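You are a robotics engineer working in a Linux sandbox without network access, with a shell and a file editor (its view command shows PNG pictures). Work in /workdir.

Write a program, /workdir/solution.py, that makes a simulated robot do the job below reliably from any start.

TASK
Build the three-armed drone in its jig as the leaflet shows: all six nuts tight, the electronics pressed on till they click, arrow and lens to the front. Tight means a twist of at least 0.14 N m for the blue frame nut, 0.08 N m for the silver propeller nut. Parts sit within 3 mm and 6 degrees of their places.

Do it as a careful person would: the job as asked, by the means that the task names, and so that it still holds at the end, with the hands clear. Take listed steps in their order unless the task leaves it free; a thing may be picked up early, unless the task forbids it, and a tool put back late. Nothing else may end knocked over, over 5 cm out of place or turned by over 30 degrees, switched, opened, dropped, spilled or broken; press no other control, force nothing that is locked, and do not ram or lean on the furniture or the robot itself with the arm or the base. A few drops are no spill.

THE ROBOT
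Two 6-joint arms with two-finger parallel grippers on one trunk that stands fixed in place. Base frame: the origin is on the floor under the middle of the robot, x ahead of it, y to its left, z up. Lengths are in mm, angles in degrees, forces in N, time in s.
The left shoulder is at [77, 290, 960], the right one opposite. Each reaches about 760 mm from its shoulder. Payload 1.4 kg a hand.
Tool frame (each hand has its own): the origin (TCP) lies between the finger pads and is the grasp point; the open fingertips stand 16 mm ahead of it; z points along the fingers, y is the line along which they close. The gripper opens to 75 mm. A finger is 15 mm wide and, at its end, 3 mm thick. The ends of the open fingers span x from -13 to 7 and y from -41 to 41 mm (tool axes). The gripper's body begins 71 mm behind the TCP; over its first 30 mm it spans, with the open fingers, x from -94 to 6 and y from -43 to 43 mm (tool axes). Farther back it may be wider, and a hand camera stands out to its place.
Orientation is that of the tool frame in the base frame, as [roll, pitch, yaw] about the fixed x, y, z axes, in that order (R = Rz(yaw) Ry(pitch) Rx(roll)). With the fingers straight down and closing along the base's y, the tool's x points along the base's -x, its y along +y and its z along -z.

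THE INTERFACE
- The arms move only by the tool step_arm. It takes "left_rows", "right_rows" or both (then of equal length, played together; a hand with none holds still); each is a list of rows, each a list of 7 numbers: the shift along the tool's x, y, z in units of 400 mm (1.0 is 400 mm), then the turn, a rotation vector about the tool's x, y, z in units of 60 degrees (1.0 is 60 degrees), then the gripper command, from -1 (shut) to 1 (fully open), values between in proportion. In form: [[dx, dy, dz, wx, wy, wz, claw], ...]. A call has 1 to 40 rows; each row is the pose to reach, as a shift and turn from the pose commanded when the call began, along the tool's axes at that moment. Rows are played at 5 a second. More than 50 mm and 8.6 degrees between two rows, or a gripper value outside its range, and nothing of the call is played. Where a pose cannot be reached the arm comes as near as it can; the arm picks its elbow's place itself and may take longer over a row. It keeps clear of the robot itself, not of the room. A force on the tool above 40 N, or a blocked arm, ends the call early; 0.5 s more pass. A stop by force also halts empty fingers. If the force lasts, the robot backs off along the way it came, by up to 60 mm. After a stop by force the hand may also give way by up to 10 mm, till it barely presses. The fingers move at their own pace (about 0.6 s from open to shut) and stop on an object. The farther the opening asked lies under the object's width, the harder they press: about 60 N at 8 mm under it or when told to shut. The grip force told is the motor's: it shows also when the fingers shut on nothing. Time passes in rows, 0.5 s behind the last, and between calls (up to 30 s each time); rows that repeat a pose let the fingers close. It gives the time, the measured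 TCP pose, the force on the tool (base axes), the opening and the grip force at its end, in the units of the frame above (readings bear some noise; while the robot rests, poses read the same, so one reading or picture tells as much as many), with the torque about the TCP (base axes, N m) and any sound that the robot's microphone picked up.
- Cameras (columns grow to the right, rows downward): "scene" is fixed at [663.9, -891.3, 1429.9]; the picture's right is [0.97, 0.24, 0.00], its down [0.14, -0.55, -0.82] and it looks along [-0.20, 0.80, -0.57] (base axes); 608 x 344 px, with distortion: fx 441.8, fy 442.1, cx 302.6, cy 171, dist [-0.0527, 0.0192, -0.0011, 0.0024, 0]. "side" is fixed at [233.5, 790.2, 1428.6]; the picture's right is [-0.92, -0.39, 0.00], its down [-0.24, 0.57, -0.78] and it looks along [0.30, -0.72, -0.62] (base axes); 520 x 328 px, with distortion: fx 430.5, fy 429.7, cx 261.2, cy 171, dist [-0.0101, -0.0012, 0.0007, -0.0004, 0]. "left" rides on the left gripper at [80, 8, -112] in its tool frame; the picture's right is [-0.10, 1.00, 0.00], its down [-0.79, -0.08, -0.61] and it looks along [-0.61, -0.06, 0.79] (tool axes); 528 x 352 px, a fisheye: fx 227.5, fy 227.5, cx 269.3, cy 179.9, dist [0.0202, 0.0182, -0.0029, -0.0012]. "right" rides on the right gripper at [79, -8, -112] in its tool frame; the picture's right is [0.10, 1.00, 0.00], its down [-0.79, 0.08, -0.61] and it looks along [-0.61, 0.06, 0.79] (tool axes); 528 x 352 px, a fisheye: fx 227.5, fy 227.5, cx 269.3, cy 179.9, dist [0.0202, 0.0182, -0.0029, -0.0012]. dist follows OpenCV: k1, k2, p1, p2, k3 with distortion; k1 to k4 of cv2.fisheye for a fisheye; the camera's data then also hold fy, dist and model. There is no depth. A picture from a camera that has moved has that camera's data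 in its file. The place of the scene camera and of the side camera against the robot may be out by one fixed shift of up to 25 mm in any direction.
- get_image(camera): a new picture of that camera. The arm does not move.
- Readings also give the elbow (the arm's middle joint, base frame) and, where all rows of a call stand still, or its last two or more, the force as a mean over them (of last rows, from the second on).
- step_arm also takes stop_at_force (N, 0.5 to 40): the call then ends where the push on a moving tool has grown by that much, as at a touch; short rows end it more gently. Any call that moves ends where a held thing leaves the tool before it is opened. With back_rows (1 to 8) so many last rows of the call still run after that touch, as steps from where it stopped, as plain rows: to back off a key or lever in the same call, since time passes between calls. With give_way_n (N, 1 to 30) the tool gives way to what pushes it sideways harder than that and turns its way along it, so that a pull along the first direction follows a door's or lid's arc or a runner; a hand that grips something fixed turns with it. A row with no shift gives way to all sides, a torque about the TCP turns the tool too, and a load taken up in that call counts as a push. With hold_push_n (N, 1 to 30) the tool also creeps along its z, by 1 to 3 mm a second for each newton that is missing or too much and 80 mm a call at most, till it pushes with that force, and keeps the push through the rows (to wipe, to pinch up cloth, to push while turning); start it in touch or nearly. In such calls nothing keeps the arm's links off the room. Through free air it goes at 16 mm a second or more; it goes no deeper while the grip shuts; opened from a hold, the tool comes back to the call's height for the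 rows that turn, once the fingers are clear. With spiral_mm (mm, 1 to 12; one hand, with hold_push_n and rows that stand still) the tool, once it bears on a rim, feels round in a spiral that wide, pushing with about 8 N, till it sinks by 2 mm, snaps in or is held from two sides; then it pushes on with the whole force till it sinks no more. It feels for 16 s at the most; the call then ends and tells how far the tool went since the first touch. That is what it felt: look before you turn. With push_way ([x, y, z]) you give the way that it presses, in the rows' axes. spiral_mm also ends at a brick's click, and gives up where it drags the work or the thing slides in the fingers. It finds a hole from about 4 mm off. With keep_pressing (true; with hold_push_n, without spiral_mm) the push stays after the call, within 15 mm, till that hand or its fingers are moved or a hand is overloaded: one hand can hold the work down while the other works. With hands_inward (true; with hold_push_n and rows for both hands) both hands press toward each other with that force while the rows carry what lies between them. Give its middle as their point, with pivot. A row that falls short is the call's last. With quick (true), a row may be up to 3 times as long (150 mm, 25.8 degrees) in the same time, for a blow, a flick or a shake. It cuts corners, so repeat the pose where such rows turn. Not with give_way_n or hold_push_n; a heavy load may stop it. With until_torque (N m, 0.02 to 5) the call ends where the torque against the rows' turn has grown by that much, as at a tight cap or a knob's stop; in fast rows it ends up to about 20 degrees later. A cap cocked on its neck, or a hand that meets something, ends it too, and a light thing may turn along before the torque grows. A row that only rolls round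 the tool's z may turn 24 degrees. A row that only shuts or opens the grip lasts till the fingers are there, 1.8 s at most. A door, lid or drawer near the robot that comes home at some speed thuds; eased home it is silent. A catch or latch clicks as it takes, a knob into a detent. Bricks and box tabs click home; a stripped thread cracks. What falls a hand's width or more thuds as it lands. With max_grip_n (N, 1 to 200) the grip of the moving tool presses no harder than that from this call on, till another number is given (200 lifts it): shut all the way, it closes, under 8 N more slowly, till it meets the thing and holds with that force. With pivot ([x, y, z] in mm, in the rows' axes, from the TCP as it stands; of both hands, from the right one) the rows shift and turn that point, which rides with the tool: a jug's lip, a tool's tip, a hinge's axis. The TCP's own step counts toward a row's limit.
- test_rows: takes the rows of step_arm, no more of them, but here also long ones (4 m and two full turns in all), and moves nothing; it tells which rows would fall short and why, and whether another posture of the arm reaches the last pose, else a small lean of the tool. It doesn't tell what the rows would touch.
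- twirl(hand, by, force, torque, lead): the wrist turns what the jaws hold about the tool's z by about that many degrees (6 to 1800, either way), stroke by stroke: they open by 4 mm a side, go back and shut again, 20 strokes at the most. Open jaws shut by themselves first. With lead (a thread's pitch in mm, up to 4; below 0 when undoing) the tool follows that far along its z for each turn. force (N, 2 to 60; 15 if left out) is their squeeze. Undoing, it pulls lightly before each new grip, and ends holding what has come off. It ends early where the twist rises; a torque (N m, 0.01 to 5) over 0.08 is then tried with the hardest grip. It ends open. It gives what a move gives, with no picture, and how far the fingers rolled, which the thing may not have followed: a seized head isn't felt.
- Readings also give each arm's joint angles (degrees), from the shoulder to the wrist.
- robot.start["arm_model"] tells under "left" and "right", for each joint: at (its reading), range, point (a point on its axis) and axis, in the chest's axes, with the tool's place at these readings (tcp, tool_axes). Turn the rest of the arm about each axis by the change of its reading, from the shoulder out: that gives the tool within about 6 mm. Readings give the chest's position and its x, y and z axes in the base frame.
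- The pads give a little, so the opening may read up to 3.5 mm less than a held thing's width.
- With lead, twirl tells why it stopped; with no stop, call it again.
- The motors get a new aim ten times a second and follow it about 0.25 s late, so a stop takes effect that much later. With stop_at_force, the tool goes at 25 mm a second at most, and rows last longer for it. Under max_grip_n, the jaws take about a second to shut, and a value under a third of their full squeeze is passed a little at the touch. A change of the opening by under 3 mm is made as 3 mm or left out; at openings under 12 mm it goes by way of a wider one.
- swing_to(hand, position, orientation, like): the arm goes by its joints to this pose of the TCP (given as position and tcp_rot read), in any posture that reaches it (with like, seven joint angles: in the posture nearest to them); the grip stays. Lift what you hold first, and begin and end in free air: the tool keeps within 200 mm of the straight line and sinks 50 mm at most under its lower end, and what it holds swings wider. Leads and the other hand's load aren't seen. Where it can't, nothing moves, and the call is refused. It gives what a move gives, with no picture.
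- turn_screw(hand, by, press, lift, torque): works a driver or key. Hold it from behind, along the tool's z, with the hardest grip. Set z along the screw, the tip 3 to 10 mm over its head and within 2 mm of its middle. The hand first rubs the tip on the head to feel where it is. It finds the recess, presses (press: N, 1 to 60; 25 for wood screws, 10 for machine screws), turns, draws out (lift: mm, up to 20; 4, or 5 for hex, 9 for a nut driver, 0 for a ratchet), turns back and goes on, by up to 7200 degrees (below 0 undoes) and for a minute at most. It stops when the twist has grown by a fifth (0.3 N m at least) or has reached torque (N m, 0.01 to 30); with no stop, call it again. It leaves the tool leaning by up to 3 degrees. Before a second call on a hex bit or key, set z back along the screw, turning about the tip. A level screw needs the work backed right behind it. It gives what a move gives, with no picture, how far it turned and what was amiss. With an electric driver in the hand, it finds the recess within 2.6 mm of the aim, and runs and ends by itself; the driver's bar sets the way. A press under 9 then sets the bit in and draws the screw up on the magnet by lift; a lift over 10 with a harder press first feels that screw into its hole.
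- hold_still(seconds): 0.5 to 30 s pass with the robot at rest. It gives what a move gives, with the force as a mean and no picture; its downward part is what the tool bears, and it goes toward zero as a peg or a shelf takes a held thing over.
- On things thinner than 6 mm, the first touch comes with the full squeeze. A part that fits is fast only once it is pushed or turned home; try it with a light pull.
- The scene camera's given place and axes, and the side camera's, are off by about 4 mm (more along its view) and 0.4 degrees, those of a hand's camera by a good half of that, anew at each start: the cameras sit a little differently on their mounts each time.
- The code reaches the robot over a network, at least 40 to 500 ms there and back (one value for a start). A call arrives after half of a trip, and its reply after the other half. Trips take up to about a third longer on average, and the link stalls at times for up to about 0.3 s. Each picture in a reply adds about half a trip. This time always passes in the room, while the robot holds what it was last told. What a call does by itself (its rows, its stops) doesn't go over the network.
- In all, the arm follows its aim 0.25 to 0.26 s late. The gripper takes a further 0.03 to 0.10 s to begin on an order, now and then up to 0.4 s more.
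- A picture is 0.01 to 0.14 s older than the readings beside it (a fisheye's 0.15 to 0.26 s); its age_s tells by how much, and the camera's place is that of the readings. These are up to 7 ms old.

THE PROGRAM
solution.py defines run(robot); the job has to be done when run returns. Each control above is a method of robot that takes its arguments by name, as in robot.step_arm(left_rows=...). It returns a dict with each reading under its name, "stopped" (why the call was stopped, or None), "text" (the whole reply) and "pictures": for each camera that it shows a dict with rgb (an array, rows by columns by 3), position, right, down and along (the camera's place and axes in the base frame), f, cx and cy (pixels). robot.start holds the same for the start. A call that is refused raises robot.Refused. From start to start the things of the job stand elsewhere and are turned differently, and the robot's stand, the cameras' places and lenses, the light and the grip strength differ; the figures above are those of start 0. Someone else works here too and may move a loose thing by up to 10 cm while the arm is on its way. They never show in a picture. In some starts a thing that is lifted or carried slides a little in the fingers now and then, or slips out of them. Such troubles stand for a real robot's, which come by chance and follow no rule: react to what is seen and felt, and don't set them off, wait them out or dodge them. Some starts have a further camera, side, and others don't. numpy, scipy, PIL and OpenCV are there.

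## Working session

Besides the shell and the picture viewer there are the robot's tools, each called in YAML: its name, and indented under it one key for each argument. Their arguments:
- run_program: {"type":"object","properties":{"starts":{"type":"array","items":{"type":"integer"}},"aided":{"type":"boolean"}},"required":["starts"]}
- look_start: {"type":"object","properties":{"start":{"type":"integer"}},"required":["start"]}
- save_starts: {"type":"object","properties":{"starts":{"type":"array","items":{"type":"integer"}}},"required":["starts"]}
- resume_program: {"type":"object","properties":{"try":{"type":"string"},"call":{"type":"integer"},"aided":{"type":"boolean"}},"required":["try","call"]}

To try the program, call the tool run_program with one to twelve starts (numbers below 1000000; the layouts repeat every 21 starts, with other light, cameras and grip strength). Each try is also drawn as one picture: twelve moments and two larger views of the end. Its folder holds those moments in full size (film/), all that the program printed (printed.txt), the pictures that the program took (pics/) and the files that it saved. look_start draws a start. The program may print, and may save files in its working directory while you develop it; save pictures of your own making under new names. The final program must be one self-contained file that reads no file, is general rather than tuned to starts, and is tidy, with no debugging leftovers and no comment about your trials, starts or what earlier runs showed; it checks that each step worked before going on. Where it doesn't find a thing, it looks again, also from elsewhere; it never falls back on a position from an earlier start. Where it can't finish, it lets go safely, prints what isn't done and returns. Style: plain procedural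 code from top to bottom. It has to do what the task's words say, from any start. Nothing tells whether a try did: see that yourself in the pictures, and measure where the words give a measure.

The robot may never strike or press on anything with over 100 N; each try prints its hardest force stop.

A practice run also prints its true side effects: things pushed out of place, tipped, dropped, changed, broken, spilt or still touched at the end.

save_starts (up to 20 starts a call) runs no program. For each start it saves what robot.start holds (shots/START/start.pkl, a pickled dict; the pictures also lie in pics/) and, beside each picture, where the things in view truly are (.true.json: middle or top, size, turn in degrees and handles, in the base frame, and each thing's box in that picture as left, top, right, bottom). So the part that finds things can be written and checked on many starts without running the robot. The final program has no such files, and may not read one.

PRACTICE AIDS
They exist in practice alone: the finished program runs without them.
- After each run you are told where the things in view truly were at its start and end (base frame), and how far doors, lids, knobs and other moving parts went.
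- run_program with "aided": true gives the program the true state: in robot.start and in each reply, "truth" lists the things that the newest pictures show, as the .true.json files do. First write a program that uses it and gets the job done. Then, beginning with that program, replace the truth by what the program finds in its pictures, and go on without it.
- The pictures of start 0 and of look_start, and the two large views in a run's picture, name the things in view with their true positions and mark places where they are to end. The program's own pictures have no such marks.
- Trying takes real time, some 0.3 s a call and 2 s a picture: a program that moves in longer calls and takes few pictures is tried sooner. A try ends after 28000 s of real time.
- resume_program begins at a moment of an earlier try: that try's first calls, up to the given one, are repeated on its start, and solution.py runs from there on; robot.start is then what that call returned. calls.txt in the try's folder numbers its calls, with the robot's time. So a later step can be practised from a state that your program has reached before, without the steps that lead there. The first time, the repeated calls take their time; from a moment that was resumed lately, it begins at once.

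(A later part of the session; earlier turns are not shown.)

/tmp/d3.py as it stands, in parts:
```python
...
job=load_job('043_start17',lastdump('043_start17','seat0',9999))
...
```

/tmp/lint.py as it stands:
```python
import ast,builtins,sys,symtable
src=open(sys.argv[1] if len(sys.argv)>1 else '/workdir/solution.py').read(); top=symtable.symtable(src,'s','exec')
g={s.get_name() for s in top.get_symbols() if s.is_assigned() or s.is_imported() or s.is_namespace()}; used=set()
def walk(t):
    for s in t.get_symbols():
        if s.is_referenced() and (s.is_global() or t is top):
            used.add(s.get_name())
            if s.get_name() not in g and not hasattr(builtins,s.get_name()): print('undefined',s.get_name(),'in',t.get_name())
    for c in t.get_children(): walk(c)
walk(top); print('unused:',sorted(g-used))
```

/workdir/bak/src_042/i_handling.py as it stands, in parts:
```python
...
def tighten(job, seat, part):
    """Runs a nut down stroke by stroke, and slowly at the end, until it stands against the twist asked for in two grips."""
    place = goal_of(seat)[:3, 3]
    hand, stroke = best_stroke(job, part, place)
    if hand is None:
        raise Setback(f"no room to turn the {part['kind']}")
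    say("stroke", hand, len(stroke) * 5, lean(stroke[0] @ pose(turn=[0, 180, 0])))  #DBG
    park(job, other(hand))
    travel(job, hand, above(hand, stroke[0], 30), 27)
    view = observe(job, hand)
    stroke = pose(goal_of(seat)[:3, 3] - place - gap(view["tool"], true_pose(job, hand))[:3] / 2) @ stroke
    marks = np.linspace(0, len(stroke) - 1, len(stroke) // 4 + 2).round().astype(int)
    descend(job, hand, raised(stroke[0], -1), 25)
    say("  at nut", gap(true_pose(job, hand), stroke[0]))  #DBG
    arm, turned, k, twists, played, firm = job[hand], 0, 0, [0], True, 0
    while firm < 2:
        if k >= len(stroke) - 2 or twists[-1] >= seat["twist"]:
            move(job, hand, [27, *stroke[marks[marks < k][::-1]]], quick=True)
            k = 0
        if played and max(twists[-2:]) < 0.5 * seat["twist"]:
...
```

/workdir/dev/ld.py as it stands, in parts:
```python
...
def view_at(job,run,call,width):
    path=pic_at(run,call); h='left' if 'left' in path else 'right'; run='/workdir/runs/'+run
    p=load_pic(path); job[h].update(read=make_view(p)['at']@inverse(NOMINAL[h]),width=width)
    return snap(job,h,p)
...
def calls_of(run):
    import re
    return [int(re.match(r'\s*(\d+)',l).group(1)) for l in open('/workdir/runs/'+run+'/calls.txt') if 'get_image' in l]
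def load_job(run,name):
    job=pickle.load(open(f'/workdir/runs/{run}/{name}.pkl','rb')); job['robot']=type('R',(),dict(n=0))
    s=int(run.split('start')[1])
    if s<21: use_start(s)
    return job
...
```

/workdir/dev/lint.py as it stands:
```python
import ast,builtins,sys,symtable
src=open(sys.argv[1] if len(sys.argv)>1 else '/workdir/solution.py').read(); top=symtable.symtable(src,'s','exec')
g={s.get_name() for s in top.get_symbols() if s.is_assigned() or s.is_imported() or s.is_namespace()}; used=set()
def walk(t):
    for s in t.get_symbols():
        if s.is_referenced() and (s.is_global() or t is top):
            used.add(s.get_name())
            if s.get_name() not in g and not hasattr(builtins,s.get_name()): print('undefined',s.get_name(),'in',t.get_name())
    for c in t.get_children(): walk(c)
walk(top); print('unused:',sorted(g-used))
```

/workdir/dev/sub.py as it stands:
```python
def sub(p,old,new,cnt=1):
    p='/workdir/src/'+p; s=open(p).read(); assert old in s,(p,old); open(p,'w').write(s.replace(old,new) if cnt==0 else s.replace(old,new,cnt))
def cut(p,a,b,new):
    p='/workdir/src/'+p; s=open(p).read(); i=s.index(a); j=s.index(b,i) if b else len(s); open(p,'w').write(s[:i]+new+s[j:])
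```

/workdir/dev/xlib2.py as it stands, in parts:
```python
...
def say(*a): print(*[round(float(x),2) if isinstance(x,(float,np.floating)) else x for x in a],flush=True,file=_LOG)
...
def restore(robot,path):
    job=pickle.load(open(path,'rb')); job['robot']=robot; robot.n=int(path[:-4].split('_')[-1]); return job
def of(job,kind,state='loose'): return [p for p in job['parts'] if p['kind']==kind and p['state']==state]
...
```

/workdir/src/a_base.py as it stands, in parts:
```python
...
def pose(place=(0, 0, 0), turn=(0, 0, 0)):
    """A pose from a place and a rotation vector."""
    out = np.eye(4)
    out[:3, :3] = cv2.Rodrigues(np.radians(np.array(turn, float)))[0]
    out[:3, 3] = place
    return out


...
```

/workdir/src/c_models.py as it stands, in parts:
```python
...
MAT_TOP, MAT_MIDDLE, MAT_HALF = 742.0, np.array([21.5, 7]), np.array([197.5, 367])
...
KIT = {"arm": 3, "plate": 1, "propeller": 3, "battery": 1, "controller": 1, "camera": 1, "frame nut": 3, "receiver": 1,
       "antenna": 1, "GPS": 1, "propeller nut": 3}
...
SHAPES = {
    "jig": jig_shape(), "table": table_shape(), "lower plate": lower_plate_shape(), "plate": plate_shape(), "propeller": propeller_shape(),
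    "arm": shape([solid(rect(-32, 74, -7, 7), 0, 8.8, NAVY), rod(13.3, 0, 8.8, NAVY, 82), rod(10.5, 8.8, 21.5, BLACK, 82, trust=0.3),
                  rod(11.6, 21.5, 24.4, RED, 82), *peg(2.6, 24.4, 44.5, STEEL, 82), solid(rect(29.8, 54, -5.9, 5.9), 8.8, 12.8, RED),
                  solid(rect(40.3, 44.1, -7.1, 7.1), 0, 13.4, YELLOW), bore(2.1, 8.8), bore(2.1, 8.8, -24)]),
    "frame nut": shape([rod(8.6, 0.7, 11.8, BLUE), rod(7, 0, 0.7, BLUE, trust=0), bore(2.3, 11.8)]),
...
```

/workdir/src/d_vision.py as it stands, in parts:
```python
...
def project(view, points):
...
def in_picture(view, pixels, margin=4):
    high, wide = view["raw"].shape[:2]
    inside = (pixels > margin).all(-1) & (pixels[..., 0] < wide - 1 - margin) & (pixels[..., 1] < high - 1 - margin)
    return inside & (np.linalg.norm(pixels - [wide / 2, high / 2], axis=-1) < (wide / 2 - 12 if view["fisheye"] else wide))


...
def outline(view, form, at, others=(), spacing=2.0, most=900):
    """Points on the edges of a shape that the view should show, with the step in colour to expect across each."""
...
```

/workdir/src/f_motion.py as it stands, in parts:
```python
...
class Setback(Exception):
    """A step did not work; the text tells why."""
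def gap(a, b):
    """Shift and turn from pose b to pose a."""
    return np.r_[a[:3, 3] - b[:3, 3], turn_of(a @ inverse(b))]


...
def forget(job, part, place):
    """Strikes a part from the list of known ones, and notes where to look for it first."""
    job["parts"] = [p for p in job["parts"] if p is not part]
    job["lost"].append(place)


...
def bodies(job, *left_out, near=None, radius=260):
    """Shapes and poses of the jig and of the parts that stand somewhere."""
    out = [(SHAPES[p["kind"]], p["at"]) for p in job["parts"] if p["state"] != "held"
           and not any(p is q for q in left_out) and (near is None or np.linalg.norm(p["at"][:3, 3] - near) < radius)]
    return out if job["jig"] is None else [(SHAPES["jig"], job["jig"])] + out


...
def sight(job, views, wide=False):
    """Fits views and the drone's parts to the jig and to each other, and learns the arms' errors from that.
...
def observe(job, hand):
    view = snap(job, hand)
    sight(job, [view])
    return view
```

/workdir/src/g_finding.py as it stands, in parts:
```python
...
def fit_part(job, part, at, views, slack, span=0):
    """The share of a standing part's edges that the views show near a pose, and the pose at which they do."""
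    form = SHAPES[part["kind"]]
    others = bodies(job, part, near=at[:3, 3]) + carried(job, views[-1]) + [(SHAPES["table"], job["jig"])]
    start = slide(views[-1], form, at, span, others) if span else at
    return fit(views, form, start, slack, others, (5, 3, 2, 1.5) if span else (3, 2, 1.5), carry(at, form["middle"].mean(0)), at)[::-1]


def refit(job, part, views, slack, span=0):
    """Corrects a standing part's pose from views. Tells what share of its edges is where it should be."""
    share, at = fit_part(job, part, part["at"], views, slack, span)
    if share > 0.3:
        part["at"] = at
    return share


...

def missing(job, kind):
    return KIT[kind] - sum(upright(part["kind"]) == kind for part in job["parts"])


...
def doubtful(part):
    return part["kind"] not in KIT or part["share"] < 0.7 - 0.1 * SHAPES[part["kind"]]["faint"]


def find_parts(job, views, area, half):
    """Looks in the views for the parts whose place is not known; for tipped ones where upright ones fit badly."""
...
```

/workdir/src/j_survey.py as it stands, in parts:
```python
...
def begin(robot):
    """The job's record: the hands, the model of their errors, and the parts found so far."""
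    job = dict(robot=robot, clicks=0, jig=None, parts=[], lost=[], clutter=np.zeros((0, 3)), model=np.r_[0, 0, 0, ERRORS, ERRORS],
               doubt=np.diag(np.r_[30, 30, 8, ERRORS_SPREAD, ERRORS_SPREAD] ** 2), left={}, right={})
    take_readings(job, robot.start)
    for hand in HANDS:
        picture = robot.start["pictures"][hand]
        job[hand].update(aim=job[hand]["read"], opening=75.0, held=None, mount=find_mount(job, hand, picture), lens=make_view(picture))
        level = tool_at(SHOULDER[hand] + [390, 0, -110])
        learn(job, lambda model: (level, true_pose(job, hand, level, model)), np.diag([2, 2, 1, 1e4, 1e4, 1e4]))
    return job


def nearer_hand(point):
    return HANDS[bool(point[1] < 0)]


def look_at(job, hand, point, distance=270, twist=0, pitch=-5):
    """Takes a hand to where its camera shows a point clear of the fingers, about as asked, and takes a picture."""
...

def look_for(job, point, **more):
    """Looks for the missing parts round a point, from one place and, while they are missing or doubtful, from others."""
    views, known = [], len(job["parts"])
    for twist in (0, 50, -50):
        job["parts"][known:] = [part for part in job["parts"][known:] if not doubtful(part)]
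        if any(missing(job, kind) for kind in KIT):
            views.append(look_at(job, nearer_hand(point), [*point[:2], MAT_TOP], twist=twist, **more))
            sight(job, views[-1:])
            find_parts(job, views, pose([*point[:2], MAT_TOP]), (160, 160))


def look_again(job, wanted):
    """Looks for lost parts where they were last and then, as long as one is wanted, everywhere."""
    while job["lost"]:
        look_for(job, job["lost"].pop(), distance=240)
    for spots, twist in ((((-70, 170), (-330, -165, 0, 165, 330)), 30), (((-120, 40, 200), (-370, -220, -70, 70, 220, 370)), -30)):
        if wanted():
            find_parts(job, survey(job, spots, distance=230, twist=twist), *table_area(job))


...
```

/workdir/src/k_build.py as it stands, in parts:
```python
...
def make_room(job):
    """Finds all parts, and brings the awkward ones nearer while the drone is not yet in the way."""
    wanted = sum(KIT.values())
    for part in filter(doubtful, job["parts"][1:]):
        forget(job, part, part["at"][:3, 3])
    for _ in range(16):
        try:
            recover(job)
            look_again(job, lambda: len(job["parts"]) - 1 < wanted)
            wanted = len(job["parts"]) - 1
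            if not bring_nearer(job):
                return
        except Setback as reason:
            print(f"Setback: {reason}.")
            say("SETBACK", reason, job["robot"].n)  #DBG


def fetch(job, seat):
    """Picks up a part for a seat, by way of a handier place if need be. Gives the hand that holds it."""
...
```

```bash
cd /workdir && sed -n 52,142p src/i_handling.py; cat dev/sub.py; cat dev/x43.py; cat /tmp/d2.py /tmp/d3.py; cat dev/ld.py
```

```text
def reach_round(job, hand, part, grasp):
    """Brings the open fingers round a part, touching the ground once for its height. Gives the last view."""
    trim, drop, foot = np.array([0, 0, -2.5]), None, carry(part["at"], SHAPES[part["kind"]]["a"])[:, 2].min()
    flat = grasp["blade"] or foot < MAT_TOP + 2.5 and lean(part["at"]) < 2.5
    ground = foot if flat and not grasp["blade"] else ground_under(job, carry(tool_on(part["at"], grasp), [7, 0, 15]))
    hover, slant = 14, 1 - tool_on(part["at"], grasp)[2, 2] ** 2
    for attempt in range(7):
        goal = tool_on(part["at"], grasp)
        clear = 0 if grasp["blade"] else tip_height(goal) - ground
        touch = not hover and flat and clear < (12 if drop is None else 2)
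        descend(job, hand, pose(np.r_[trim[:2], -clear - 10] if touch else trim) @ above(hand, goal, hover), 26 if touch else 16)
        view = snap(job, hand)
        drop = ground - tip_height(view["tool"]) if touch else drop
        if abs(drop or 0) > 7:
            raise Setback(f"the fingers stop on something beside the {part['kind']}")
        place_view(job, view, raised(view["tool"], drop or 0))
        if in_view(job, part, view):
            part["share"] = refit(job, part, [view], [2, 2, 0.1 + slant, 0.5, 0.5, 2] if flat else [3, 3, 2, 1, 1, 2], 6)
        miss = gap(above(hand, tool_on(part["at"], grasp), hover), view["tool"])[:3]
        say("  miss", miss, part["share"], drop, clear)  #DBG
        if part["share"] < 0.3:
            raise Setback(f"the {part['kind']} is not where it was")
        off = np.abs([miss @ np.cross(view["tool"][:3, 1], UP), miss @ view["tool"][:3, 1], miss[2] * (clear >= 2)])
        if not hover and (off < np.array([1.5 + 2.5 * slant * (not grasp["blade"]), 1.8, 1.0]) + 0.25 * attempt).all():
            return view
        trim = trim + (np.r_[0.6 * miss[:2], -drop] if touch else 0.6 * miss)
        hover *= off[1] > 4
    raise Setback(f"the fingers do not get round the {part['kind']}")


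def take(job, hand, part, grasp, alike):
    """Picks a part up with a grasp, and from then on counts it as held with an alike one. A grasp that fails loses merit."""
    arm, before, form = job[hand], part["at"], SHAPES[part["kind"]]
    park(job, other(hand))
    travel(job, hand, above(hand, tool_on(before, grasp), 45), min(grasp["width"] + 14, 75))
    share = part["share"] = refit(job, part, [observe(job, hand)], [6, 6, 1.5, 1, 1, 5], 14)
    say("take", part["kind"], hand, grasp["name"], share, gap(part["at"], before), part["at"][:3, 3])  #DBG
    truth(job, part["at"][:3, 3])  #DBG
    if share < 0.45 or np.linalg.norm(gap(part["at"], before)[:2]) > 12:
        raise Setback(f"the {part['kind']} is not where it was")
    stake = 3 * np.array([g["way"][0] == grasp["way"][0] and abs(g["way"][1] - grasp["way"][1]) <= 10 for g in form["grasps"]])
    form["merit"] -= stake
    seen = inverse(reach_round(job, hand, part, grasp)["tool"]) @ tool_on(part["at"], grasp)
    for force in (6, 200) if grasp["rough"] else (200,):
        move(job, hand, [0, 0], max_grip_n=force)
    say("  width", arm["width"], gap(seen, np.eye(4)))  #DBG
    if not (0 if grasp["blade"] else 0.3 if grasp["rough"] else 0.9) * grasp["width"] - 3 < arm["width"] < grasp["width"] + 3:
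        raise Setback(f"the fingers did not close on the {part['kind']}")
    form["merit"] += stake * (not grasp["blade"])
    grip = pose(seen[:3, 3] * [1, 0, 1], turn_of(seen) * [0, 1, 0]) @ inverse(rolled_back(alike) @ alike["tool"])
    part.update(state="held", grip=grip, width=arm["width"])
    arm["held"] = part
    slide_to(job, hand, above(hand, true_pose(job, hand), 20), 5)
    if not grasp["rough"]:
        refit_held(job, [snap(job, hand)], part)


def let_go(job, hand):
    arm, part = job[hand], job[hand]["held"]
    part.update(state="loose", at=true_pose(job, hand) @ part["grip"])
    arm["held"] = None
    back_off(job, hand, 9 if arm["width"] > 1.5 else 22)


def back_off(job, hand, wider=9):
    """Stops bearing on anything, opens the fingers a little and raises them."""
    at, opening = true_pose(job, hand), min(job[hand]["width"] + wider, 75)
    move(job, hand, [at, at, opening, opening], max_grip_n=200)
    slide_to(job, hand, above(hand, at, 35), 5)


def put_down(job, hand, stage):
    """Sets the held part down on the mat, and notes that it has to be found anew."""
    part = job[hand]["held"]
    at = stage @ inverse(part["grip"])
    park(job, other(hand))
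    travel(job, hand, above(hand, at, 16))
    descend(job, hand, raised(at, -9 if job[hand]["width"] > 1.5 else -4), 20)
    say("  put down", gap(true_pose(job, hand), at), job[hand]["force"])  #DBG
    let_go(job, hand)
    forget(job, part, stage[:3, 3])


def comb(job, hand, part, tools):
    """Draws the tips of shut fingers over the ground along a way that moves a part."""
    say("COMB", part["kind"], hand, carry(inverse(part["at"]), carry(tools[0], [1, 0, 15])), lean(tools[0] @ pose(turn=[0, 180, 0])))  #DBG
    park(job, other(hand))
    travel(job, hand, above(hand, tools[0], 45), 0)
    descend(job, hand, above(hand, tools[0], 22), 14)
    view, before = observe(job, hand), part["at"]
    if refit(job, part, [view], [6, 6, 1.5, 2, 2, 5], 14) > 0.3 and np.linalg.norm(gap(part["at"], before)[:2]) < 12:
def sub(p,old,new,cnt=1):
    p='/workdir/src/'+p; s=open(p).read(); assert old in s,(p,old); open(p,'w').write(s.replace(old,new) if cnt==0 else s.replace(old,new,cnt))
def cut(p,a,b,new):
    p='/workdir/src/'+p; s=open(p).read(); i=s.index(a); j=s.index(b,i) if b else len(s); open(p,'w').write(s[:i]+new+s[j:])

def run(robot):
    job=opening_moves(robot,room_first=True)
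    only(job,[0,1,2,13,14,15,16,17,18])
    dump(job,'end')
    for hand in HANDS: park(job,hand)
    job['robot'].report()
exec(open('/workdir/dev/ld.py').read()); exec(open('/workdir/dev/lay.py').read())
import time,sys
for s in map(int,sys.argv[1:]):
    job=load_job(f'039_start{s}',lastdump(f'039_start{s}','seat0',9999))
    for p in job['parts']:
        if p['state']=='loose':
            t=time.time(); a=access(job,p)
            if a<-8 or radius(p)>650:
                w=best_way(p['kind'],p['at'],[p['at']],obstacles(job,p),False)
                first,onw=best_stage(job,p,last_seat(job,p['kind']))
                print(s,p['kind'],p['at'][:3,3].round(),radius(p).round(),'lean',lean(p['at']).round(),'access',round(a,1),w and (w[3],w[1]['name']),'stage',first and (round(first[0],1),first[3],first[1]['name'],first[4][:2,3].round()),onw and round(onw,1),'t',round(time.time()-t,1))
exec(open('/workdir/dev/ld.py').read()); exec(open('/workdir/dev/lay.py').read())
ims=[]
for s in (17,10,8,18):
    job=load_job(f'043_start{s}',lastdump(f'043_start{s}','seat0' if s in(17,8) else 'seat15',9999)); ims.append(draw(job,str(s)))
sheet(ims,2,'/tmp/pv.png')
job=load_job('043_start17',lastdump('043_start17','seat0',9999))
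part=max(loose(job,'propeller'),key=radius); print(part['at'][:3,3],heading(part['at']),lean(part['at']))
points, heights = obstacles(job, part), height_map(job, part)
for hand in HANDS:
    for spots,after,handicap in combings(hand,part):
        then=access(job,dict(part,at=after),part)
        out=[]
        for roll,pitch in itertools.product((90,-90),range(21,60,3)):
            tip = tool_at(2.5 * UP, bearing(hand, spots[0]), pitch) @ pose(turn=roll * UP) @ pose([-1, 0, -15])
            tools = np.array([pose([*spot[:2], ground_under(job, spot)]) @ tip for spot in spots])
            e=ease(hand,tools).min()
            if e>3: out.append((roll,pitch,e.round(),room(tools[::3],points,0,0)[0].min().round(1)))
        print(hand,np.linalg.norm((part['at'][:3,3]-SHOULDER[hand])[:2]).round(),'then',round(then,1),handicap,[tuple(map(float,o)) for o in out])
import glob,sys,pickle,json
sys.path.insert(0,'/workdir/dev')
for _f in sorted(glob.glob('/workdir/src/*.py')):
    exec(compile(open(_f).read(),_f,'exec'))
def sheet(ims,cols,path,scale=1):
    ims=[np.clip(i,0,255).astype(np.uint8) for i in ims]
    ims=[cv2.resize(i,None,fx=scale,fy=scale,interpolation=cv2.INTER_CUBIC) if scale!=1 else i for i in ims]
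    H=max(i.shape[0] for i in ims);W=max(i.shape[1] for i in ims)
    rows=(len(ims)+cols-1)//cols
    out=np.zeros((rows*H,cols*W,3),np.uint8)
    for k,i in enumerate(ims):
        out[k//cols*H:k//cols*H+i.shape[0],k%cols*W:k%cols*W+i.shape[1]]=i
        cv2.putText(out,str(k),(k%cols*W+3,k//cols*H+14),0,0.5,(255,255,0),1)
    cv2.imwrite(path,out[:,:,::-1])
def overlay(view,bodies,centre=None,size=(200,150),z=3,others=(),gain=1.0):
    c=view['c'] if centre is None else project(view,np.array(centre,float))
    o=c-np.array(size)/2
    M=np.array([[z,0,-o[0]*z],[0,z,-o[1]*z]],float)
    im=np.clip(cv2.warpAffine(view['rgb']*gain,M,(int(size[0]*z),int(size[1]*z)),flags=cv2.INTER_CUBIC),0,255).astype(np.uint8).copy()
    for k,(f,a) in enumerate(bodies):
        e=outline(view,f,a,list(others)+[b for j,b in enumerate(bodies) if j!=k],spacing=max(1.0,4/z),most=3000)
        for p in e['pixels']:
            q=(p-o)*z
            if 0<=q[0]<im.shape[1]-1 and 0<=q[1]<im.shape[0]-1: im[int(round(q[1])),int(round(q[0]))]=(0,255,0)
    return im
def orthov(view,at,w,h,res):
    u,v=np.meshgrid(np.arange(-w/2,w/2,res),np.arange(h/2,-h/2,-res))
    X=carry(at,np.stack([u,v,0*u],-1))
    return cv2.remap(view['rgb'],np.float32(project(view,X)),None,cv2.INTER_CUBIC)
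np.set_printoptions(suppress=True,precision=2,linewidth=200)
def say(*a): print(*[round(float(x),2) if isinstance(x,(float,np.floating)) else x for x in a],flush=True)
def load_pic(path):
    p=json.load(open(path[:-4]+'.json')); p['rgb']=cv2.imread(path)[:,:,::-1].copy(); return p
_NM={}
def load_view(job,path,width,start=0):
    h='left' if 'left' in path else 'right'
    if (start,h) not in _NM:
        st=pickle.load(open(f'/workdir/shots/{start}/start.pkl','rb')); j={k:{} for k in HANDS}; take_readings0(j,st)
        _NM[start,h]=inverse(j[h]['read'])@make_view(st['pictures'][h])['at']
    p=load_pic(path); job[h].update(read=make_view(p)['at']@inverse(_NM[start,h]),width=width)
    return snap(job,h,p)
_x=open('/workdir/dev/xlib2.py').read(); exec(_x[_x.index('NAMES='):_x.index('def dump')])
def cal_survey(s):
    import os
    f=f'/tmp/cal{s}.pkl'
    if os.path.exists(f): return pickle.load(open(f,'rb'))
    D=pickle.load(open(f'/workdir/runs/022_start{s}/survey.pkl','rb'))
    class R: start=D['start']
    job=begin(R); true=pickle.load(open('/workdir/dev/SS.pkl','rb'))[s][0]; del job['robot']
    at=pose([6,-5,0])@true@pose(turn=[0,0,3]); job['model'][:3]=at[0,3],at[1,3],heading(at); set_jig(job,at); V=[]
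    for k,r in enumerate(D['views']):
        job[r['hand']].update(read=r['read'],width=r['width']); v=snap(job,r['hand'],r['picture']); anchor(job,v,k%10<3); set_jig(job,jig_pose(job['model'])); V.append(v)
    for v in V: place_view(job,v,job['jig']@v['seen'] if v['seen'] is not None else true_pose(job,v['hand'],v['read']))
    pickle.dump((job,V,dict(truth=D['truth'])),open(f,'wb')); return job,V,D
def truth(*a): pass
def pic_at(run,call):
    import re
    run='/workdir/runs/'+run
    calls=[int(re.match(r'\s*(\d+)',l).group(1)) for l in open(run+'/calls.txt') if 'get_image' in l]
    pics=sorted(glob.glob(run+'/pics/*.png'),key=lambda p:int(re.match(r'\d+',p.split('/')[-1]).group()))
    return pics[len(pics)-len(calls)+calls.index(call)]
def view_at(job,run,call,width):
    path=pic_at(run,call); h='left' if 'left' in path else 'right'; run='/workdir/runs/'+run
    p=load_pic(path); job[h].update(read=make_view(p)['at']@inverse(NOMINAL[h]),width=width)
    return snap(job,h,p)
def take_readings0(j,st): j["clicks"]=0; take_readings(j,dict(st,text=""))
def _nom():
    st=pickle.load(open('/workdir/shots/0/start.pkl','rb')); j={k:{} for k in HANDS}; take_readings0(j,st)
    return {h:inverse(j[h]['read'])@make_view(st['pictures'][h])['at'] for h in HANDS}
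NOMINAL=_nom()
def use_start(s):
    st=pickle.load(open(f'/workdir/shots/{s%21}/start.pkl','rb')); j={k:{} for k in HANDS}; take_readings0(j,st)
    NOMINAL.update({h:inverse(j[h]['read'])@make_view(st['pictures'][h])['at'] for h in HANDS})
def calls_of(run):
    import re
    return [int(re.match(r'\s*(\d+)',l).group(1)) for l in open('/workdir/runs/'+run+'/calls.txt') if 'get_image' in l]
def load_job(run,name):
    job=pickle.load(open(f'/workdir/runs/{run}/{name}.pkl','rb')); job['robot']=type('R',(),dict(n=0))
    s=int(run.split('start')[1])
    if s<21: use_start(s)
    return job
def lastdump(run,pat,call):
    f=[(int(x[:-4].split('_')[-1]),x.split('/')[-1][:-4]) for x in glob.glob(f'/workdir/runs/{run}/{pat}*.pkl')]
    return max(x for x in f if x[0]<=call)[1]
def pair(run,call):
    job=load_job(run,lastdump(run,'held',call)); h=[h for h in HANDS if job[h]['held']][0]
    return job,h,[view_at(job,run,call-1,job[h]['width']),view_at(job,run,call,75)]
def shift_of(run,call):
    """my call count minus calls.txt's (run 039 counted refused calls)"""
    T=[(int(l.split()[0]),float(l.split()[1])) for l in open(f'/workdir/runs/{run}/calls.txt') if l.split()[0].isdigit()]
    best=0
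    for l in open(f'/workdir/runs/{run}/log.txt'):
        w=l.split()
        if l.startswith('DUMP held') and int(w[2])<=call:
            n,t=int(w[2]),float(w[4]); best=n-min(T,key=lambda e:abs(e[1]-t-0.5)+0.001*abs(e[0]-n))[0]
    return best
def pair(run,call):
    job=load_job(run,lastdump(run,'held',call)); h=[h for h in HANDS if job[h]['held']][0]; C=calls_of(run)
    call=next(c for c in range(call,call-8,-1) if c in C and c-1 in C and h in pic_at(run,c-1) and other(h) in pic_at(run,c)) if not shift_of(run,call) else min((c for c in C if c-1 in C),key=lambda c:abs(c-call+shift_of(run,call)) if abs(c-call)<12 else 99)
    return job,h,[view_at(job,run,call-1,job[h]['width']),view_at(job,run,call,75)]
```

```bash
cd /workdir && sed -n 1,238p src/d_vision.py
```

```text
# ---------------------------------------------------------------- pictures, and fitting shapes to them

TINTS = np.array([[1 / 3, 1 / 3, 1 / 3], [0.9, -0.9, 0.0], [0.45, 0.45, -0.9]])


def tints_of(rgb, faint=False):
    """Brightness and two tints. Bare metal shows best by its faint warmth, so for it that is drawn out."""
    tints = np.float32(rgb) @ np.float32(TINTS.T)
    if faint:
        level = tints[..., 0]
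        return np.stack([0.4 * level + 60, 0.4 * tints[..., 1], 500 * np.clip(tints[..., 2] / (level + 20), -0.1, 0.17)], -1)
    return tints


def tint_image(view, faint):
    if faint not in view["tints"]:
        view["tints"][faint] = cv2.GaussianBlur(tints_of(view["rgb"], faint), (0, 0), 0.9 if faint else 0.5)
    return view["tints"][faint]


def make_view(picture):
    """A picture with its camera's pose and lens."""
    at = np.eye(4)
    at[:3, :3] = Rotation.from_matrix(np.c_[picture["right"], picture["down"], picture["along"]]).as_matrix()
    at[:3, 3] = picture["position"]
    return dict(at=at, f=np.array([picture["f"], picture.get("fy", picture["f"])]), c=np.array([picture["cx"], picture["cy"]]),
                k=np.array(picture.get("dist", np.zeros(5)), float), fisheye=picture.get("model") == "fisheye",
                raw=picture["rgb"], hand=None, near=[])


def pixel_grid(view, stride):
    high, wide = view["raw"].shape[:2]
    return np.moveaxis(np.mgrid[0:high:stride, 0:wide:stride][::-1], 0, -1)


def on_level(view, pixels, height):
    """Where the rays through pixels meet a level plane; far off for those that point up."""
    eye, rays = view["at"][:3, 3], unproject(view, pixels)
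    return eye + rays * ((height - eye[2]) / np.minimum(rays[:, 2], -0.01))[:, None]


def balance(view, jig=None, known=()):
    """Scales a view's colours so that the mat is mid grey."""
    pixels = pixel_grid(view, 7).reshape(-1, 2)
    colours, places = view["raw"][pixels[:, 1], pixels[:, 0]].astype(float), on_level(view, pixels, MAT_TOP)
    level = colours.mean(1)
    pale = (level > 60) & (level < 240) & (np.ptp(colours, axis=1) < 0.28 * level)
    pale &= cast([*view["near"], *known], view["at"][:3, 3], unproject(view, pixels))[1] < 0
    choices = [np.linalg.norm(places[:, :2] - [450, 0], axis=1) < reach for reach in (280, 600, 1e6)]
    if jig is not None:
        choices.insert(0, (np.abs(carry(inverse(jig), places)[:, :2] - MAT_MIDDLE) < MAT_HALF - 12).all(1))
    grey = next((np.median(colours[pale & c], 0) for c in choices if (pale & c).sum() > 25), np.array(MAT))
    view.update(rgb=view["raw"] * np.float32(MAT / grey), tints={})
    return view


def project(view, points):
    p, k = carry(inverse(view["at"]), points), view["k"]
    if view["fisheye"]:
        r = np.hypot(p[..., 0], p[..., 1]) + 1e-9
        a = np.minimum(np.arctan2(r, p[..., 2]), 1.5)
        xy = p[..., :2] * (a * np.polyval(np.r_[k[3::-1], 1], a * a) / r)[..., None]
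    else:
        x, y = np.moveaxis(np.clip(p[..., :2] / np.maximum(p[..., 2:], 1), -1.2, 1.2), -1, 0)
        r = x * x + y * y
        g = 1 + r * (k[0] + r * (k[1] + r * k[4]))
        xy = np.stack([x * g + 2 * k[2] * x * y + k[3] * (r + 2 * x * x),
                       y * g + 2 * k[3] * x * y + k[2] * (r + 2 * y * y)], -1)
    return xy * view["f"] + view["c"]


def unproject(view, pixels):
    xy, k = (np.reshape(pixels, (-1, 2)) - view["c"]) / view["f"], view["k"]
    if view["fisheye"]:
        r, a = np.linalg.norm(xy, axis=1) + 1e-9, np.linspace(0, 1.5, 600)
        a = np.interp(r, a * np.polyval(np.r_[k[3::-1], 1], a * a), a)
        rays = np.c_[xy * (np.sin(a) / r)[:, None], np.cos(a)]
    else:
        rays = unit(np.c_[cv2.undistortPoints(xy[:, None], np.eye(3), k)[:, 0], np.ones(len(xy))])
    return rays @ view["at"][:3, :3].T


def in_picture(view, pixels, margin=4):
    high, wide = view["raw"].shape[:2]
    inside = (pixels > margin).all(-1) & (pixels[..., 0] < wide - 1 - margin) & (pixels[..., 1] < high - 1 - margin)
    return inside & (np.linalg.norm(pixels - [wide / 2, high / 2], axis=-1) < (wide / 2 - 12 if view["fisheye"] else wide))


def sample(image, pixels):
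    grid = np.float32(pixels).reshape(len(pixels), -1, 2)
    return cv2.remap(image, grid, None, cv2.INTER_LINEAR, borderMode=cv2.BORDER_REPLICATE).reshape(
        pixels.shape[:-1] + image.shape[2:])


def outline(view, form, at, others=(), spacing=2.0, most=900):
    """Points on the edges of a shape that the view should show, with the step in colour to expect across each."""
    eye = view["at"][:3, 3]
    to = carry(inverse(at), eye) - form["a"]
    f1, f2 = np.sum(form["n1"] * to, 1) > 0, np.sum(form["n2"] * to, 1) > 0
    crease = f1 & f2 & (np.sum(form["n1"] * form["n2"], 1) < 0.6)
    e = np.flatnonzero(((f1 != f2) | crease) & (form["trust"][form["owner"]] > 0))
    length = np.linalg.norm(form["b"][e] - form["a"][e], axis=1) / np.linalg.norm(to[e], axis=1) * view["f"][0]
    ends = np.cumsum(length)
    marks = np.arange(0.3, ends[-1], max(spacing, ends[-1] / most))
    k = np.searchsorted(ends, marks)
    e, share = e[k], 1 - (ends[k] - marks) / length[k]
    local = form["a"][e] + share[:, None] * (form["b"][e] - form["a"][e])
    points, along = carry(at, local), unit(form["b"][e] - form["a"][e]) @ at[:3, :3].T
    pixels, far = project(view, points), np.linalg.norm(points - eye, axis=1)
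    across = unit(np.cross(points - eye, along)) * (0.7 * far / view["f"][0])[:, None]
    tangent = unit(project(view, points + 0.1 * along) - pixels)
    normal = np.c_[-tangent[:, 1], tangent[:, 0]]
    normal *= np.sign(np.sum(normal * (project(view, points + across) - pixels), 1))[:, None]
    met = cast([(form, at), *view["near"], *others], eye, unit(np.r_[points - across, points + across] - eye))
    depth, body, part, facing, colour = [m.reshape((2, len(e)) + m.shape[1:]) for m in met]
    own = (body == 0) & (part == form["owner"][e])
    hidden = ~own & (depth < far - 2.5)
    plain = (np.abs(colour[0] - colour[1]).max(1) < 5) & (np.sum(facing[0] * facing[1], 1) > 0.8) & (body >= 0).all(0)
    plain |= form["faint"] & (body == 0).all(0)
    keep = own.any(0) & ~hidden.any(0) & ~plain & in_picture(view, pixels)
    found = dict(edge=e, local=local, pixels=pixels, normal=normal, trust=form["trust"][form["owner"][e]],
                 step=tints_of(colour[1], form["faint"]) - tints_of(colour[0], form["faint"]))
    return {name: values[keep] for name, values in found.items()}


def edge_strength(step, level, edges):
    """How well steps in colour (points x ... x 3) answer the expected ones."""
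    form = (len(step),) + (1,) * (step.ndim - 2)
    want = edges["step"].reshape(form + (3,))
    sure = np.clip((np.linalg.norm(want, axis=-1) - 15) / 35, 0, 0.9)
    agree = np.maximum(np.sum(step * unit(want), -1), 0)
    return (sure * agree + 0.7 * (1 - sure) * np.linalg.norm(step, axis=-1)) * 150 / (level + 50)


def find_edges(image, edges, reach):
    """For each outline point, how far along its normal the picture shows the edge, and how clearly."""
    t = np.arange(-reach - 1, reach + 1.01, 0.5)
    line = sample(image, edges["pixels"][:, None] + t[:, None] * edges["normal"][:, None])
    strength = edge_strength(line[:, 2:] - line[:, :-2], line[:, 1:-1, 0], edges)
    left, mid, right, t = strength[:, :-2], strength[:, 1:-1], strength[:, 2:], t[2:-2]
    peaks = np.where((mid >= left) & (mid > right), np.sqrt(mid) * np.exp(-0.5 * (t / (0.7 * reach)) ** 2), 0)
    i, k = np.arange(len(peaks)), peaks.argmax(1)
    left, mid, right = left[i, k], mid[i, k], right[i, k]
    fine = np.clip(0.25 * (right - left) / (2 * mid - left - right + 1e-6), -0.3, 0.3)
    return t[k] + fine, np.where(peaks[i, k] > 0, np.clip((mid - 2.5) / 9, 0, 1), 0)


def edge_rates(view, points, normal):
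    """How far edge points move along their normals in the picture for each mm of shift."""
    base = project(view, points)
    return np.stack([np.sum((project(view, points + 0.05 * d) - base) * normal, 1) / 0.05 for d in np.eye(3)], 1)


def freedom(pivot, slack, axes=np.eye(3), usual=np.zeros(6)):
    """A way in which things may move together: by about slack (three mm, three degrees, along axes) from a usual motion."""
    frame = np.kron(np.eye(2), axes)
    return dict(pivot=pivot, x=np.zeros(6), usual=usual, stiff=frame @ np.diag(np.maximum(slack, 1e-3) ** -2.0) @ frame.T)


def motion(chain):
    return functools.reduce(np.matmul, [about(way["pivot"], way["x"][:3], way["x"][3:]) for way in chain], np.eye(4))


def adjust(views, things, others, reaches, worth=1.0):
    """Sets the freedoms of views (view, chain) and things (shape, pose, chain) so that the edges lie on the pictures.

    Gives for each view and thing the share of edges that do, and their number.
    """
    ways = list({id(way): way for entry in (*things, *views) for way in entry[-1]}.values())
    stiff, usual = block_diag(*[way["stiff"] for way in ways]), np.concatenate([way["usual"] for way in ways])
    shares, counts, normal_matrix = np.zeros(len(views) * len(things)), np.zeros(len(views) * len(things)), stiff
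    for reach in reaches:
        placed, found = [(form, motion(chain) @ at) for form, at, chain in things], []
        for v, (view, own) in enumerate(views):
            view = dict(view, at=motion(own) @ view["at"], near=[(form, motion(own) @ at) for form, at in view["near"]])
            for k, (form, at) in enumerate(placed):
                edges = outline(view, form, at, placed[:k] + placed[k + 1:] + list(others))
                if len(edges["edge"]) > 3:
                    points = carry(at, edges["local"])
                    rate = edge_rates(view, points, edges["normal"])
                    rates = [np.c_[rate, np.radians(np.cross(points - way["pivot"] - way["x"][:3], rate))]
                             * (any(way is w for w in things[k][2]) - any(way is w for w in own)) for way in ways]
                    found.append((np.hstack(rates), *find_edges(tint_image(view, form["faint"]), edges, reach), edges["trust"],
                                  np.full(len(rate), v * len(things) + k), np.full(len(rate), 0.9 + 0.4 * form["faint"])))
        if found:
            rates, gaps, clear, trust, owner, near = map(np.concatenate, zip(*found))
            x, step = np.concatenate([way["x"] for way in ways]), np.zeros(len(usual))
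            for scale in np.geomspace(0.6 * reach, max(0.15 * reach, 0.35), 6):
                weight = worth * clear * trust / (1 + ((gaps - rates @ step) / scale) ** 2) ** 2 / max(0.5, scale) ** 2
                normal_matrix = (rates.T * weight) @ rates + stiff
                step = np.linalg.solve(normal_matrix, (rates.T * weight) @ gaps - stiff @ (x - usual))
            for way, value in zip(ways, (x + step).reshape(-1, 6)):
                way["x"] = value
            counts = np.bincount(owner, trust, len(counts))
            good = trust * np.minimum(2 * clear, 1) * (np.abs(gaps - rates @ step) < near)
            shares = np.bincount(owner, good, len(counts)) / (counts + 1e-9)
    cov = np.linalg.inv(normal_matrix)
    for k, way in enumerate(ways):
        way["cov"] = cov[6 * k:6 * k + 6, 6 * k:6 * k + 6]
    return shares.reshape(len(views), -1), counts.reshape(len(views), -1)


def fit(views, form, at, slack, others=(), reaches=(4, 2.5, 1.5), pivot=None, prior=None, axes=np.eye(3)):
    """The pose near a prior one at which a shape's edges lie on the views, and the share that do."""
    prior = at if prior is None else prior
    way, moved = freedom(prior[:3, 3] if pivot is None else pivot, slack, axes), at @ inverse(prior)
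    way["x"] = np.r_[carry(moved, way["pivot"]) - way["pivot"], turn_of(moved)]
    shares, counts = adjust([(view, []) for view in views], [(form, prior, [way])], others, reaches)
    return motion([way]) @ prior, np.sum(shares * counts) / (counts.sum() + 1e-9)


def slide(view, form, at, span, others=(), rolls=(0,)):
    """The shape's pose after the turn about the camera that best lays its outline on the picture."""
    eye, best = view["at"][:3, 3], (-1, at)
    edges = outline(view, form, at, others, most=450)
    if len(edges["edge"]) < 8:
        return at
    stride = 1.0 if span < 12 else 2.0
    soft = cv2.GaussianBlur(tint_image(view, form["faint"]), (0, 0), 0.6 * stride)
    points = carry(at, edges["local"])
    centre = points.mean(0)
    sight = unit(centre - eye)
    side = unit(np.cross(sight, view["at"][:3, 1]))
    basis = np.array([side, np.cross(sight, side)]) * np.degrees(1 / view["f"][0])
    flow = np.stack([project(view, carry(about(eye, turn=b), points)) - edges["pixels"] for b in basis], 1)
    line = np.arange(-span, span + 0.1, stride)
    grid = np.stack(np.meshgrid(line, line), -1).reshape(-1, 2)
    for roll in rolls:
        rolled = about(eye, turn=sight * roll)
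        spots = project(view, carry(rolled, points))[:, None] + grid @ flow
        a, b = (sample(soft, spots + s * stride * edges["normal"][:, None]) for s in (-0.8, 0.8))
        score = edges["trust"] @ np.tanh(edge_strength(b - a, (a[..., 0] + b[..., 0]) / 2, edges) / 30)
        score *= 1 - 0.12 * np.sum(grid ** 2, 1) / span ** 2
        if score.max() > best[0]:
            best = (score.max(), about(eye, turn=grid[score.argmax()] @ basis) @ rolled @ at)
    return best[1]
```

```bash
cd /workdir && cat > /tmp/e3.py <<'EOF'
exec(open('/workdir/dev/sub.py').read())
cut('j_survey.py','def look_for(','def look_again(','''def is_gone(job, part, view):
    """Whether a view shows the place of a loose part well, but not the part."""
    form, at = SHAPES[part["kind"]], part["at"]
    if np.linalg.norm(gap(at, view["at"])[:3]) > 330 or not in_picture(view, project(view, at[:3, 3]), 40):
        return False
    seen, whole = outline(view, form, at, bodies(job, part)), outline(dict(view, near=[]), form, at)
    return len(seen["edge"]) > 0.7 * len(whole["edge"]) and fit_part(job, part, at, [view], [4, 4, 1.5, 1, 1, 5], 7)[0] < 0.25


def look_for(job, point, **more):
    """Looks for the missing parts round a point, from one place and, while they are missing or doubtful, from others."""
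    views, known = [], {id(part): part for part in job["parts"]}
    for twist in (0, 50, -50):
        job["parts"] = [part for part in job["parts"] if id(part) in known or not doubtful(part)]
        if any(missing(job, kind) for kind in KIT):
            views.append(look_at(job, nearer_hand(point), [*point[:2], MAT_TOP], twist=twist, **more))
            sight(job, views[-1:])
            for part in job["parts"] * (twist == 0):
                if part["state"] == "loose" and is_gone(job, part, views[0]):
                    say("GONE", part["kind"], part["at"][:3, 3])  #DBG
                    forget(job, part, part["at"][:3, 3])
            find_parts(job, views, pose([*point[:2], MAT_TOP]), (160, 160))


''')
sub('j_survey.py','''    while job["lost"]:
        look_for(job, job["lost"].pop(), distance=240)
''','''    for _ in range(12):
        if job["lost"]:
            look_for(job, job["lost"].pop(), distance=240)
''')
EOF
python /tmp/e3.py && python dev/lint.py; grep -n "PLAN\|DUMP\|SETBACK\|found\|take " runs/043_start18/log.txt | cut -c1-150 | sed -n 20,75p
```

```text
unused: ['go_on', 'json', 'of', 'resume', 'run', 'take_up_auto', 'tipped_shape', 'tr', 'truth_parts']
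75:PLAN propeller nut left 2.89 False (0, 75, 0, 7.5) [454.83 484.8 ]
77:take propeller nut left (0, 75, 0, 7.5) 0.89 [ 0.75  0.69 -0.13 -0.   -0.01 -0.61] [564.37 453.55 741.98]
86:  found propeller nut 0.95 0.81 [456.23 481.8  741.97] -0.19 0.09
94:  found propeller 0.88 0.96 [797.11 247.67 742.16] 168.08 1.08
96:PLAN propeller left -37.18 False (7, 180, 52, 2.5) [397.69 568.77]
98:take propeller left (7, 180, 52, 2.5) 0.93 [ 2.26  3.03 -1.36 -0.36 -0.22 -0.17] [799.37 250.7  740.8 ]
106:  found propeller 0.31 0.98 [401.84 559.76 743.42] 160.41 0.91
108:PLAN propeller nut left 5.4 False (0, 15, 0, 7.5) [440.93 442.35]
110:take propeller nut left (0, 15, 0, 7.5) 0.89 [ 0.5   0.35 -0.36  0.16 -0.07 -0.24] [473.15 436.84 741.67]
119:  found propeller nut 0.94 0.83 [398.63 494.17 742.  ] -1.18 0.06
122:PLAN propeller nut left 4.94 False (0, 240, 0, 7.5) [440.93 442.35]
124:take propeller nut left (0, 240, 0, 7.5) 0.66 [ 2.05  0.51 -0.02 -0.04 -0.22  0.24] [551.91 367.16 741.99]
134:  found propeller nut 0.89 0.86 [443.12 440.53 742.04] 0.78 0.05
137:PLAN camera left 5.4 False (0, 180, 0, 7.5) [374.42 150.19]
139:take camera left (0, 180, 0, 7.5) 0.85 [ 0.83 -0.67 -0.02 -0.2  -0.45 -1.35] [349.43 233.49 742.13]
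149:  found camera 0.73 0.96 [376.47 151.57 742.1 ] 59.18 0.28
150:DUMP seat0 145 t 383.6
151:PLAN arm left 3.4 False (0, 0, 0, 5.5) [377.9  616.74]
153:take arm left (0, 0, 0, 5.5) 0.8 [-0.59  2.82  2.04 -0.38 -0.34  0.42] [433.94 103.25 744.69]
162:  found arm 0.7 0.88 [377.4  614.95 744.68] 134.2 0.7
163:PLAN arm left 4.06 True (1, 180, 0, 7.5) [393.12 350.01]
165:take arm left (1, 180, 0, 7.5) 0.84 [0.09 0.18 1.22 0.58 1.54 0.47] [377.5  615.13 745.9 ]
171:DUMP held0 170 t 447.7
192:DUMP seat1 185 t 479.1
193:PLAN arm left 1.43 True (0, 0, 20, 5.5) [455.61 288.46]
195:take arm left (0, 0, 20, 5.5) 0.74 [-0.36  1.09  1.83 -0.19 -0.01 -0.03] [535.71 125.96 743.35]
201:DUMP held1 195 t 505.2
203:SETBACK the arm slipped out of the fingers 198
206:  found arm 0.3 0.95 [529.47 153.53 742.13] -50.54 1.19
209:PLAN arm left 3.39 True (0, 0, 10, 5.5) [455.82 288.3 ]
211:take arm left (0, 0, 10, 5.5) 0.75 [-0.82 -1.4   1.45  0.1   0.01  0.04] [528.65 152.14 743.57]
217:DUMP held1 211 t 534.6
243:DUMP seat2 229 t 570.9
244:PLAN arm left -0.34 True (0, 0, 28, 5.5) [469.7  364.45]
246:take arm left (0, 0, 28, 5.5) 0.81 [-1.3  -2.7  -1.03 -1.2  -0.92  3.14] [599.98 205.26 740.95]
252:DUMP held2 239 t 597.7
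273:DUMP seat13 254 t 627.9
274:PLAN propeller left 2.44 True (0, 180, 10, 5.5) [334.65 406.96]
276:take propeller left (0, 180, 10, 5.5) 0.96 [-0.78  1.08  1.14 -0.01  0.4   0.28] [401.06 560.84 744.56]
282:DUMP held13 264 t 654.9
318:DUMP seat14 288 t 703.4
319:PLAN propeller left -2.43 True (0, 180, 50, 5.5) [514.72 230.37]
321:take propeller left (0, 180, 50, 5.5) 0.91 [-0.79 -1.14 -0.47 -0.09  0.02 -0.1 ] [658.1  272.54 741.79]
327:DUMP held14 298 t 732.3
353:DUMP seat15 316 t 770.8
354:PLAN propeller left -14.8 False (1, 135, 48, 4) [440.51 526.57]
356:take propeller left (1, 135, 48, 4) 0.82 [ 4.46  2.21  0.26  0.2  -0.25  0.25] [709.29  95.38 742.45]
361:SETBACK the fingers did not close on the propeller 325
364:  found propeller 0.87 0.98 [709.34 101.73 742.5 ] 175.29 1.77
365:PLAN propeller left -5.25 True (0, 180, 50, 5.5) [527.33 421.68]
367:take propeller left (0, 180, 50, 5.5) 0.9 [-3.26 -1.69 -0.41  0.17  0.98 -0.25] [706.08 100.04 742.09]
374:DUMP held15 340 t 833.8
404:DUMP seat16 362 t 872.8
405:PLAN propeller nut left 5.18 True (0, 90, 0, 7.5) [334.65 407.97]
407:take propeller nut left (0, 90, 0, 7.5) 0.95 [ 0.24  1.14 -0.52  0.06 -0.11 -0.09] [398.87 495.31 741.48]
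414:DUMP held16 373 t 899.4
```

```bash
cd /workdir && grep -n "tipped_shape" src/*.py; cat > /tmp/d4.py <<'EOF'
exec(open('/workdir/dev/ld.py').read())
import io,contextlib,time
res=[]
for s in (2,4,5,6,8,9,10,14,17,18):
    run=f'043_start{s}'; C=calls_of(run)
    for f in sorted(glob.glob(f'/workdir/runs/{run}/seat*.pkl')):
        name=f.split('/')[-1][:-4]; n=int(name.split('_')[1]); job=load_job(run,name)
        c=next((c for c in C if c>n),None)
        if c is None: continue
        with contextlib.redirect_stdout(io.StringIO()):
            v=view_at(job,run,c,30); sight(job,[v])
        for p in job['parts']:
            if p['state']!='loose': continue
            form,at=SHAPES[p['kind']],p['at']
            if np.linalg.norm(gap(at, v["at"])[:3]) > 330 or not in_picture(v, project(v, at[:3, 3]), 40): continue
            seen, whole = outline(v, form, at, bodies(job, p)), outline(dict(v, near=[]), form, at)
            if len(seen["edge"]) > 0.7 * len(whole["edge"]):
                sh=fit_part(job, p, at, [v], [4, 4, 1.5, 1, 1, 5], 7)[0]; res.append(sh)
                if sh<0.45: print(run,name,c,p['kind'],at[:3,3].round(),round(sh,2),len(seen['edge']),np.linalg.norm(gap(at, v["at"])[:3]).round())
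print(len(res),np.histogram(res,np.arange(0,1.01,0.1))[0])
EOF
python /tmp/d4.py 2>&1 | tail -40
```

```text
src/c_models.py:102:def tipped_shape(form, turn):
src/c_models.py:108:SHAPES.update({f"{kind}, tipped by {turn}": tipped_shape(SHAPES[kind], turn) for kind in TIPS for turn in TIPS[kind]})
043_start9 seat0_60 63 arm [ 409. -252.  743.] 0.05 511 145.0
043_start9 seat1_88 91 arm [ 409. -252.  743.] 0.03 479 216.0
043_start14 seat2_140 143 arm [ 476. -173.  742.] 0.0 492 217.0
043_start18 seat16_362 364 propeller nut [456. 482. 742.] 0.0 41 200.0
234 [ 4  0  0  0  0  2 14 67 85 62]
```

```bash
cd /workdir && cat > /tmp/e4.py <<'EOF'
exec(open('/workdir/dev/sub.py').read())
cut('j_survey.py','def is_gone(','def look_for(','')
sub('j_survey.py','''            for part in job["parts"] * (twist == 0):
                if part["state"] == "loose" and is_gone(job, part, views[0]):
                    say("GONE", part["kind"], part["at"][:3, 3])  #DBG
                    forget(job, part, part["at"][:3, 3])
''','''            strike_gone(job, views[-1])
''')
sub('g_finding.py','def missing(job, kind):','''def strike_gone(job, view):
    """Forgets the loose parts whose places a view shows well, but without them. Tells whether there were any."""
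    count = len(job["parts"])
    for part in job["parts"]:
        form, at = SHAPES[part["kind"]], part["at"]
        if part["state"] == "loose" and np.linalg.norm(gap(at, view["at"])[:3]) < 330 and in_picture(view, project(view, at[:3, 3]), 40):
            seen, whole = outline(view, form, at, bodies(job, part)), outline(dict(view, near=[]), form, at)
            if len(seen["edge"]) > 0.7 * len(whole["edge"]) and fit_part(job, part, at, [view], [4, 4, 1.5, 1, 1, 5], 7)[0] < 0.22:
                say("GONE", part["kind"], at[:3, 3])  #DBG
                forget(job, part, at[:3, 3])
    return len(job["parts"]) < count


def missing(job, kind):''')
sub('i_handling.py','''    share = part["share"] = refit(job, part, [observe(job, hand)], [6, 6, 1.5, 1, 1, 5], 14)
''','''    view = observe(job, hand)
    share = part["share"] = refit(job, part, [view], [6, 6, 1.5, 1, 1, 5], 14)
''')
sub('i_handling.py','''        raise Setback(f"the {part['kind']} is not where it was")
    stake''','''        raise Setback(f"the {part['kind']} is not where it was")
    if strike_gone(job, view):
        raise Setback(f"something near the {part['kind']} has been moved")
    stake''')
sub('k_build.py','''        except Setback as reason:
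            print(f"Setback: {reason}.")
            say("SETBACK", reason, job["robot"].n)  #DBG


def fetch''','''        except job["troubles"] as reason:
            print(f"Setback: {reason}.")
            say("SETBACK", reason, job["robot"].n)  #DBG


def fetch''')
sub('k_build.py','except Setback as reason:','except job["troubles"] as reason:',0)
sub('j_survey.py','''job = dict(robot=robot, clicks=0,''','''job = dict(robot=robot, troubles=(Setback, robot.Refused), clicks=0,''')
EOF
python /tmp/e4.py && python dev/lint.py; sed -i 's/if k not in(.robot.,.views.)/if k not in("robot","views","troubles")/' dev/xlib2.py; sed -i "s/job\['robot'\]=robot; robot.n=int/job['robot']=robot; job['troubles']=(Setback,robot.Refused); robot.n=int/" dev/xlib2.py; grep -n "troubles" dev/xlib2.py | cut -c1-120; python /tmp/d3.py 2>&1 | tail -22
```

```text
unused: ['go_on', 'json', 'of', 'resume', 'run', 'take_up_auto', 'tipped_shape', 'tr', 'truth_parts']
15:    pickle.dump({k:v for k,v in job.items() if k not in("robot","views","troubles")},open('%s_%d.pkl'%(name,n),'wb'))
17:    job=pickle.load(open(path,'rb')); job['robot']=robot; job['troubles']=(Setback,robot.Refused); robot.n=int(path[:
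[748.41 -10.53 741.36] 69.42983277308225 3.492813695300531
left 755.0 then -inf 2.2 []
left 755.0 then -inf 3.4000000000000004 []
left 755.0 then -inf 4.2 []
left 755.0 then -inf 5.4 []
right 747.0 then -57.5 10.2 []
right 747.0 then -57.5 11.4 [(90.0, 54.0, 6.0, -5.0), (90.0, 57.0, 12.0, -6.0), (-90.0, 54.0, 6.0, -3.0), (-90.0, 57.0, 12.0, -5.1)]
right 747.0 then -57.5 12.2 []
right 747.0 then -57.5 13.4 []
right 747.0 then -57.5 2.2 []
right 747.0 then -57.5 3.4000000000000004 []
right 747.0 then -57.5 4.2 []
right 747.0 then -57.5 5.4 []
```

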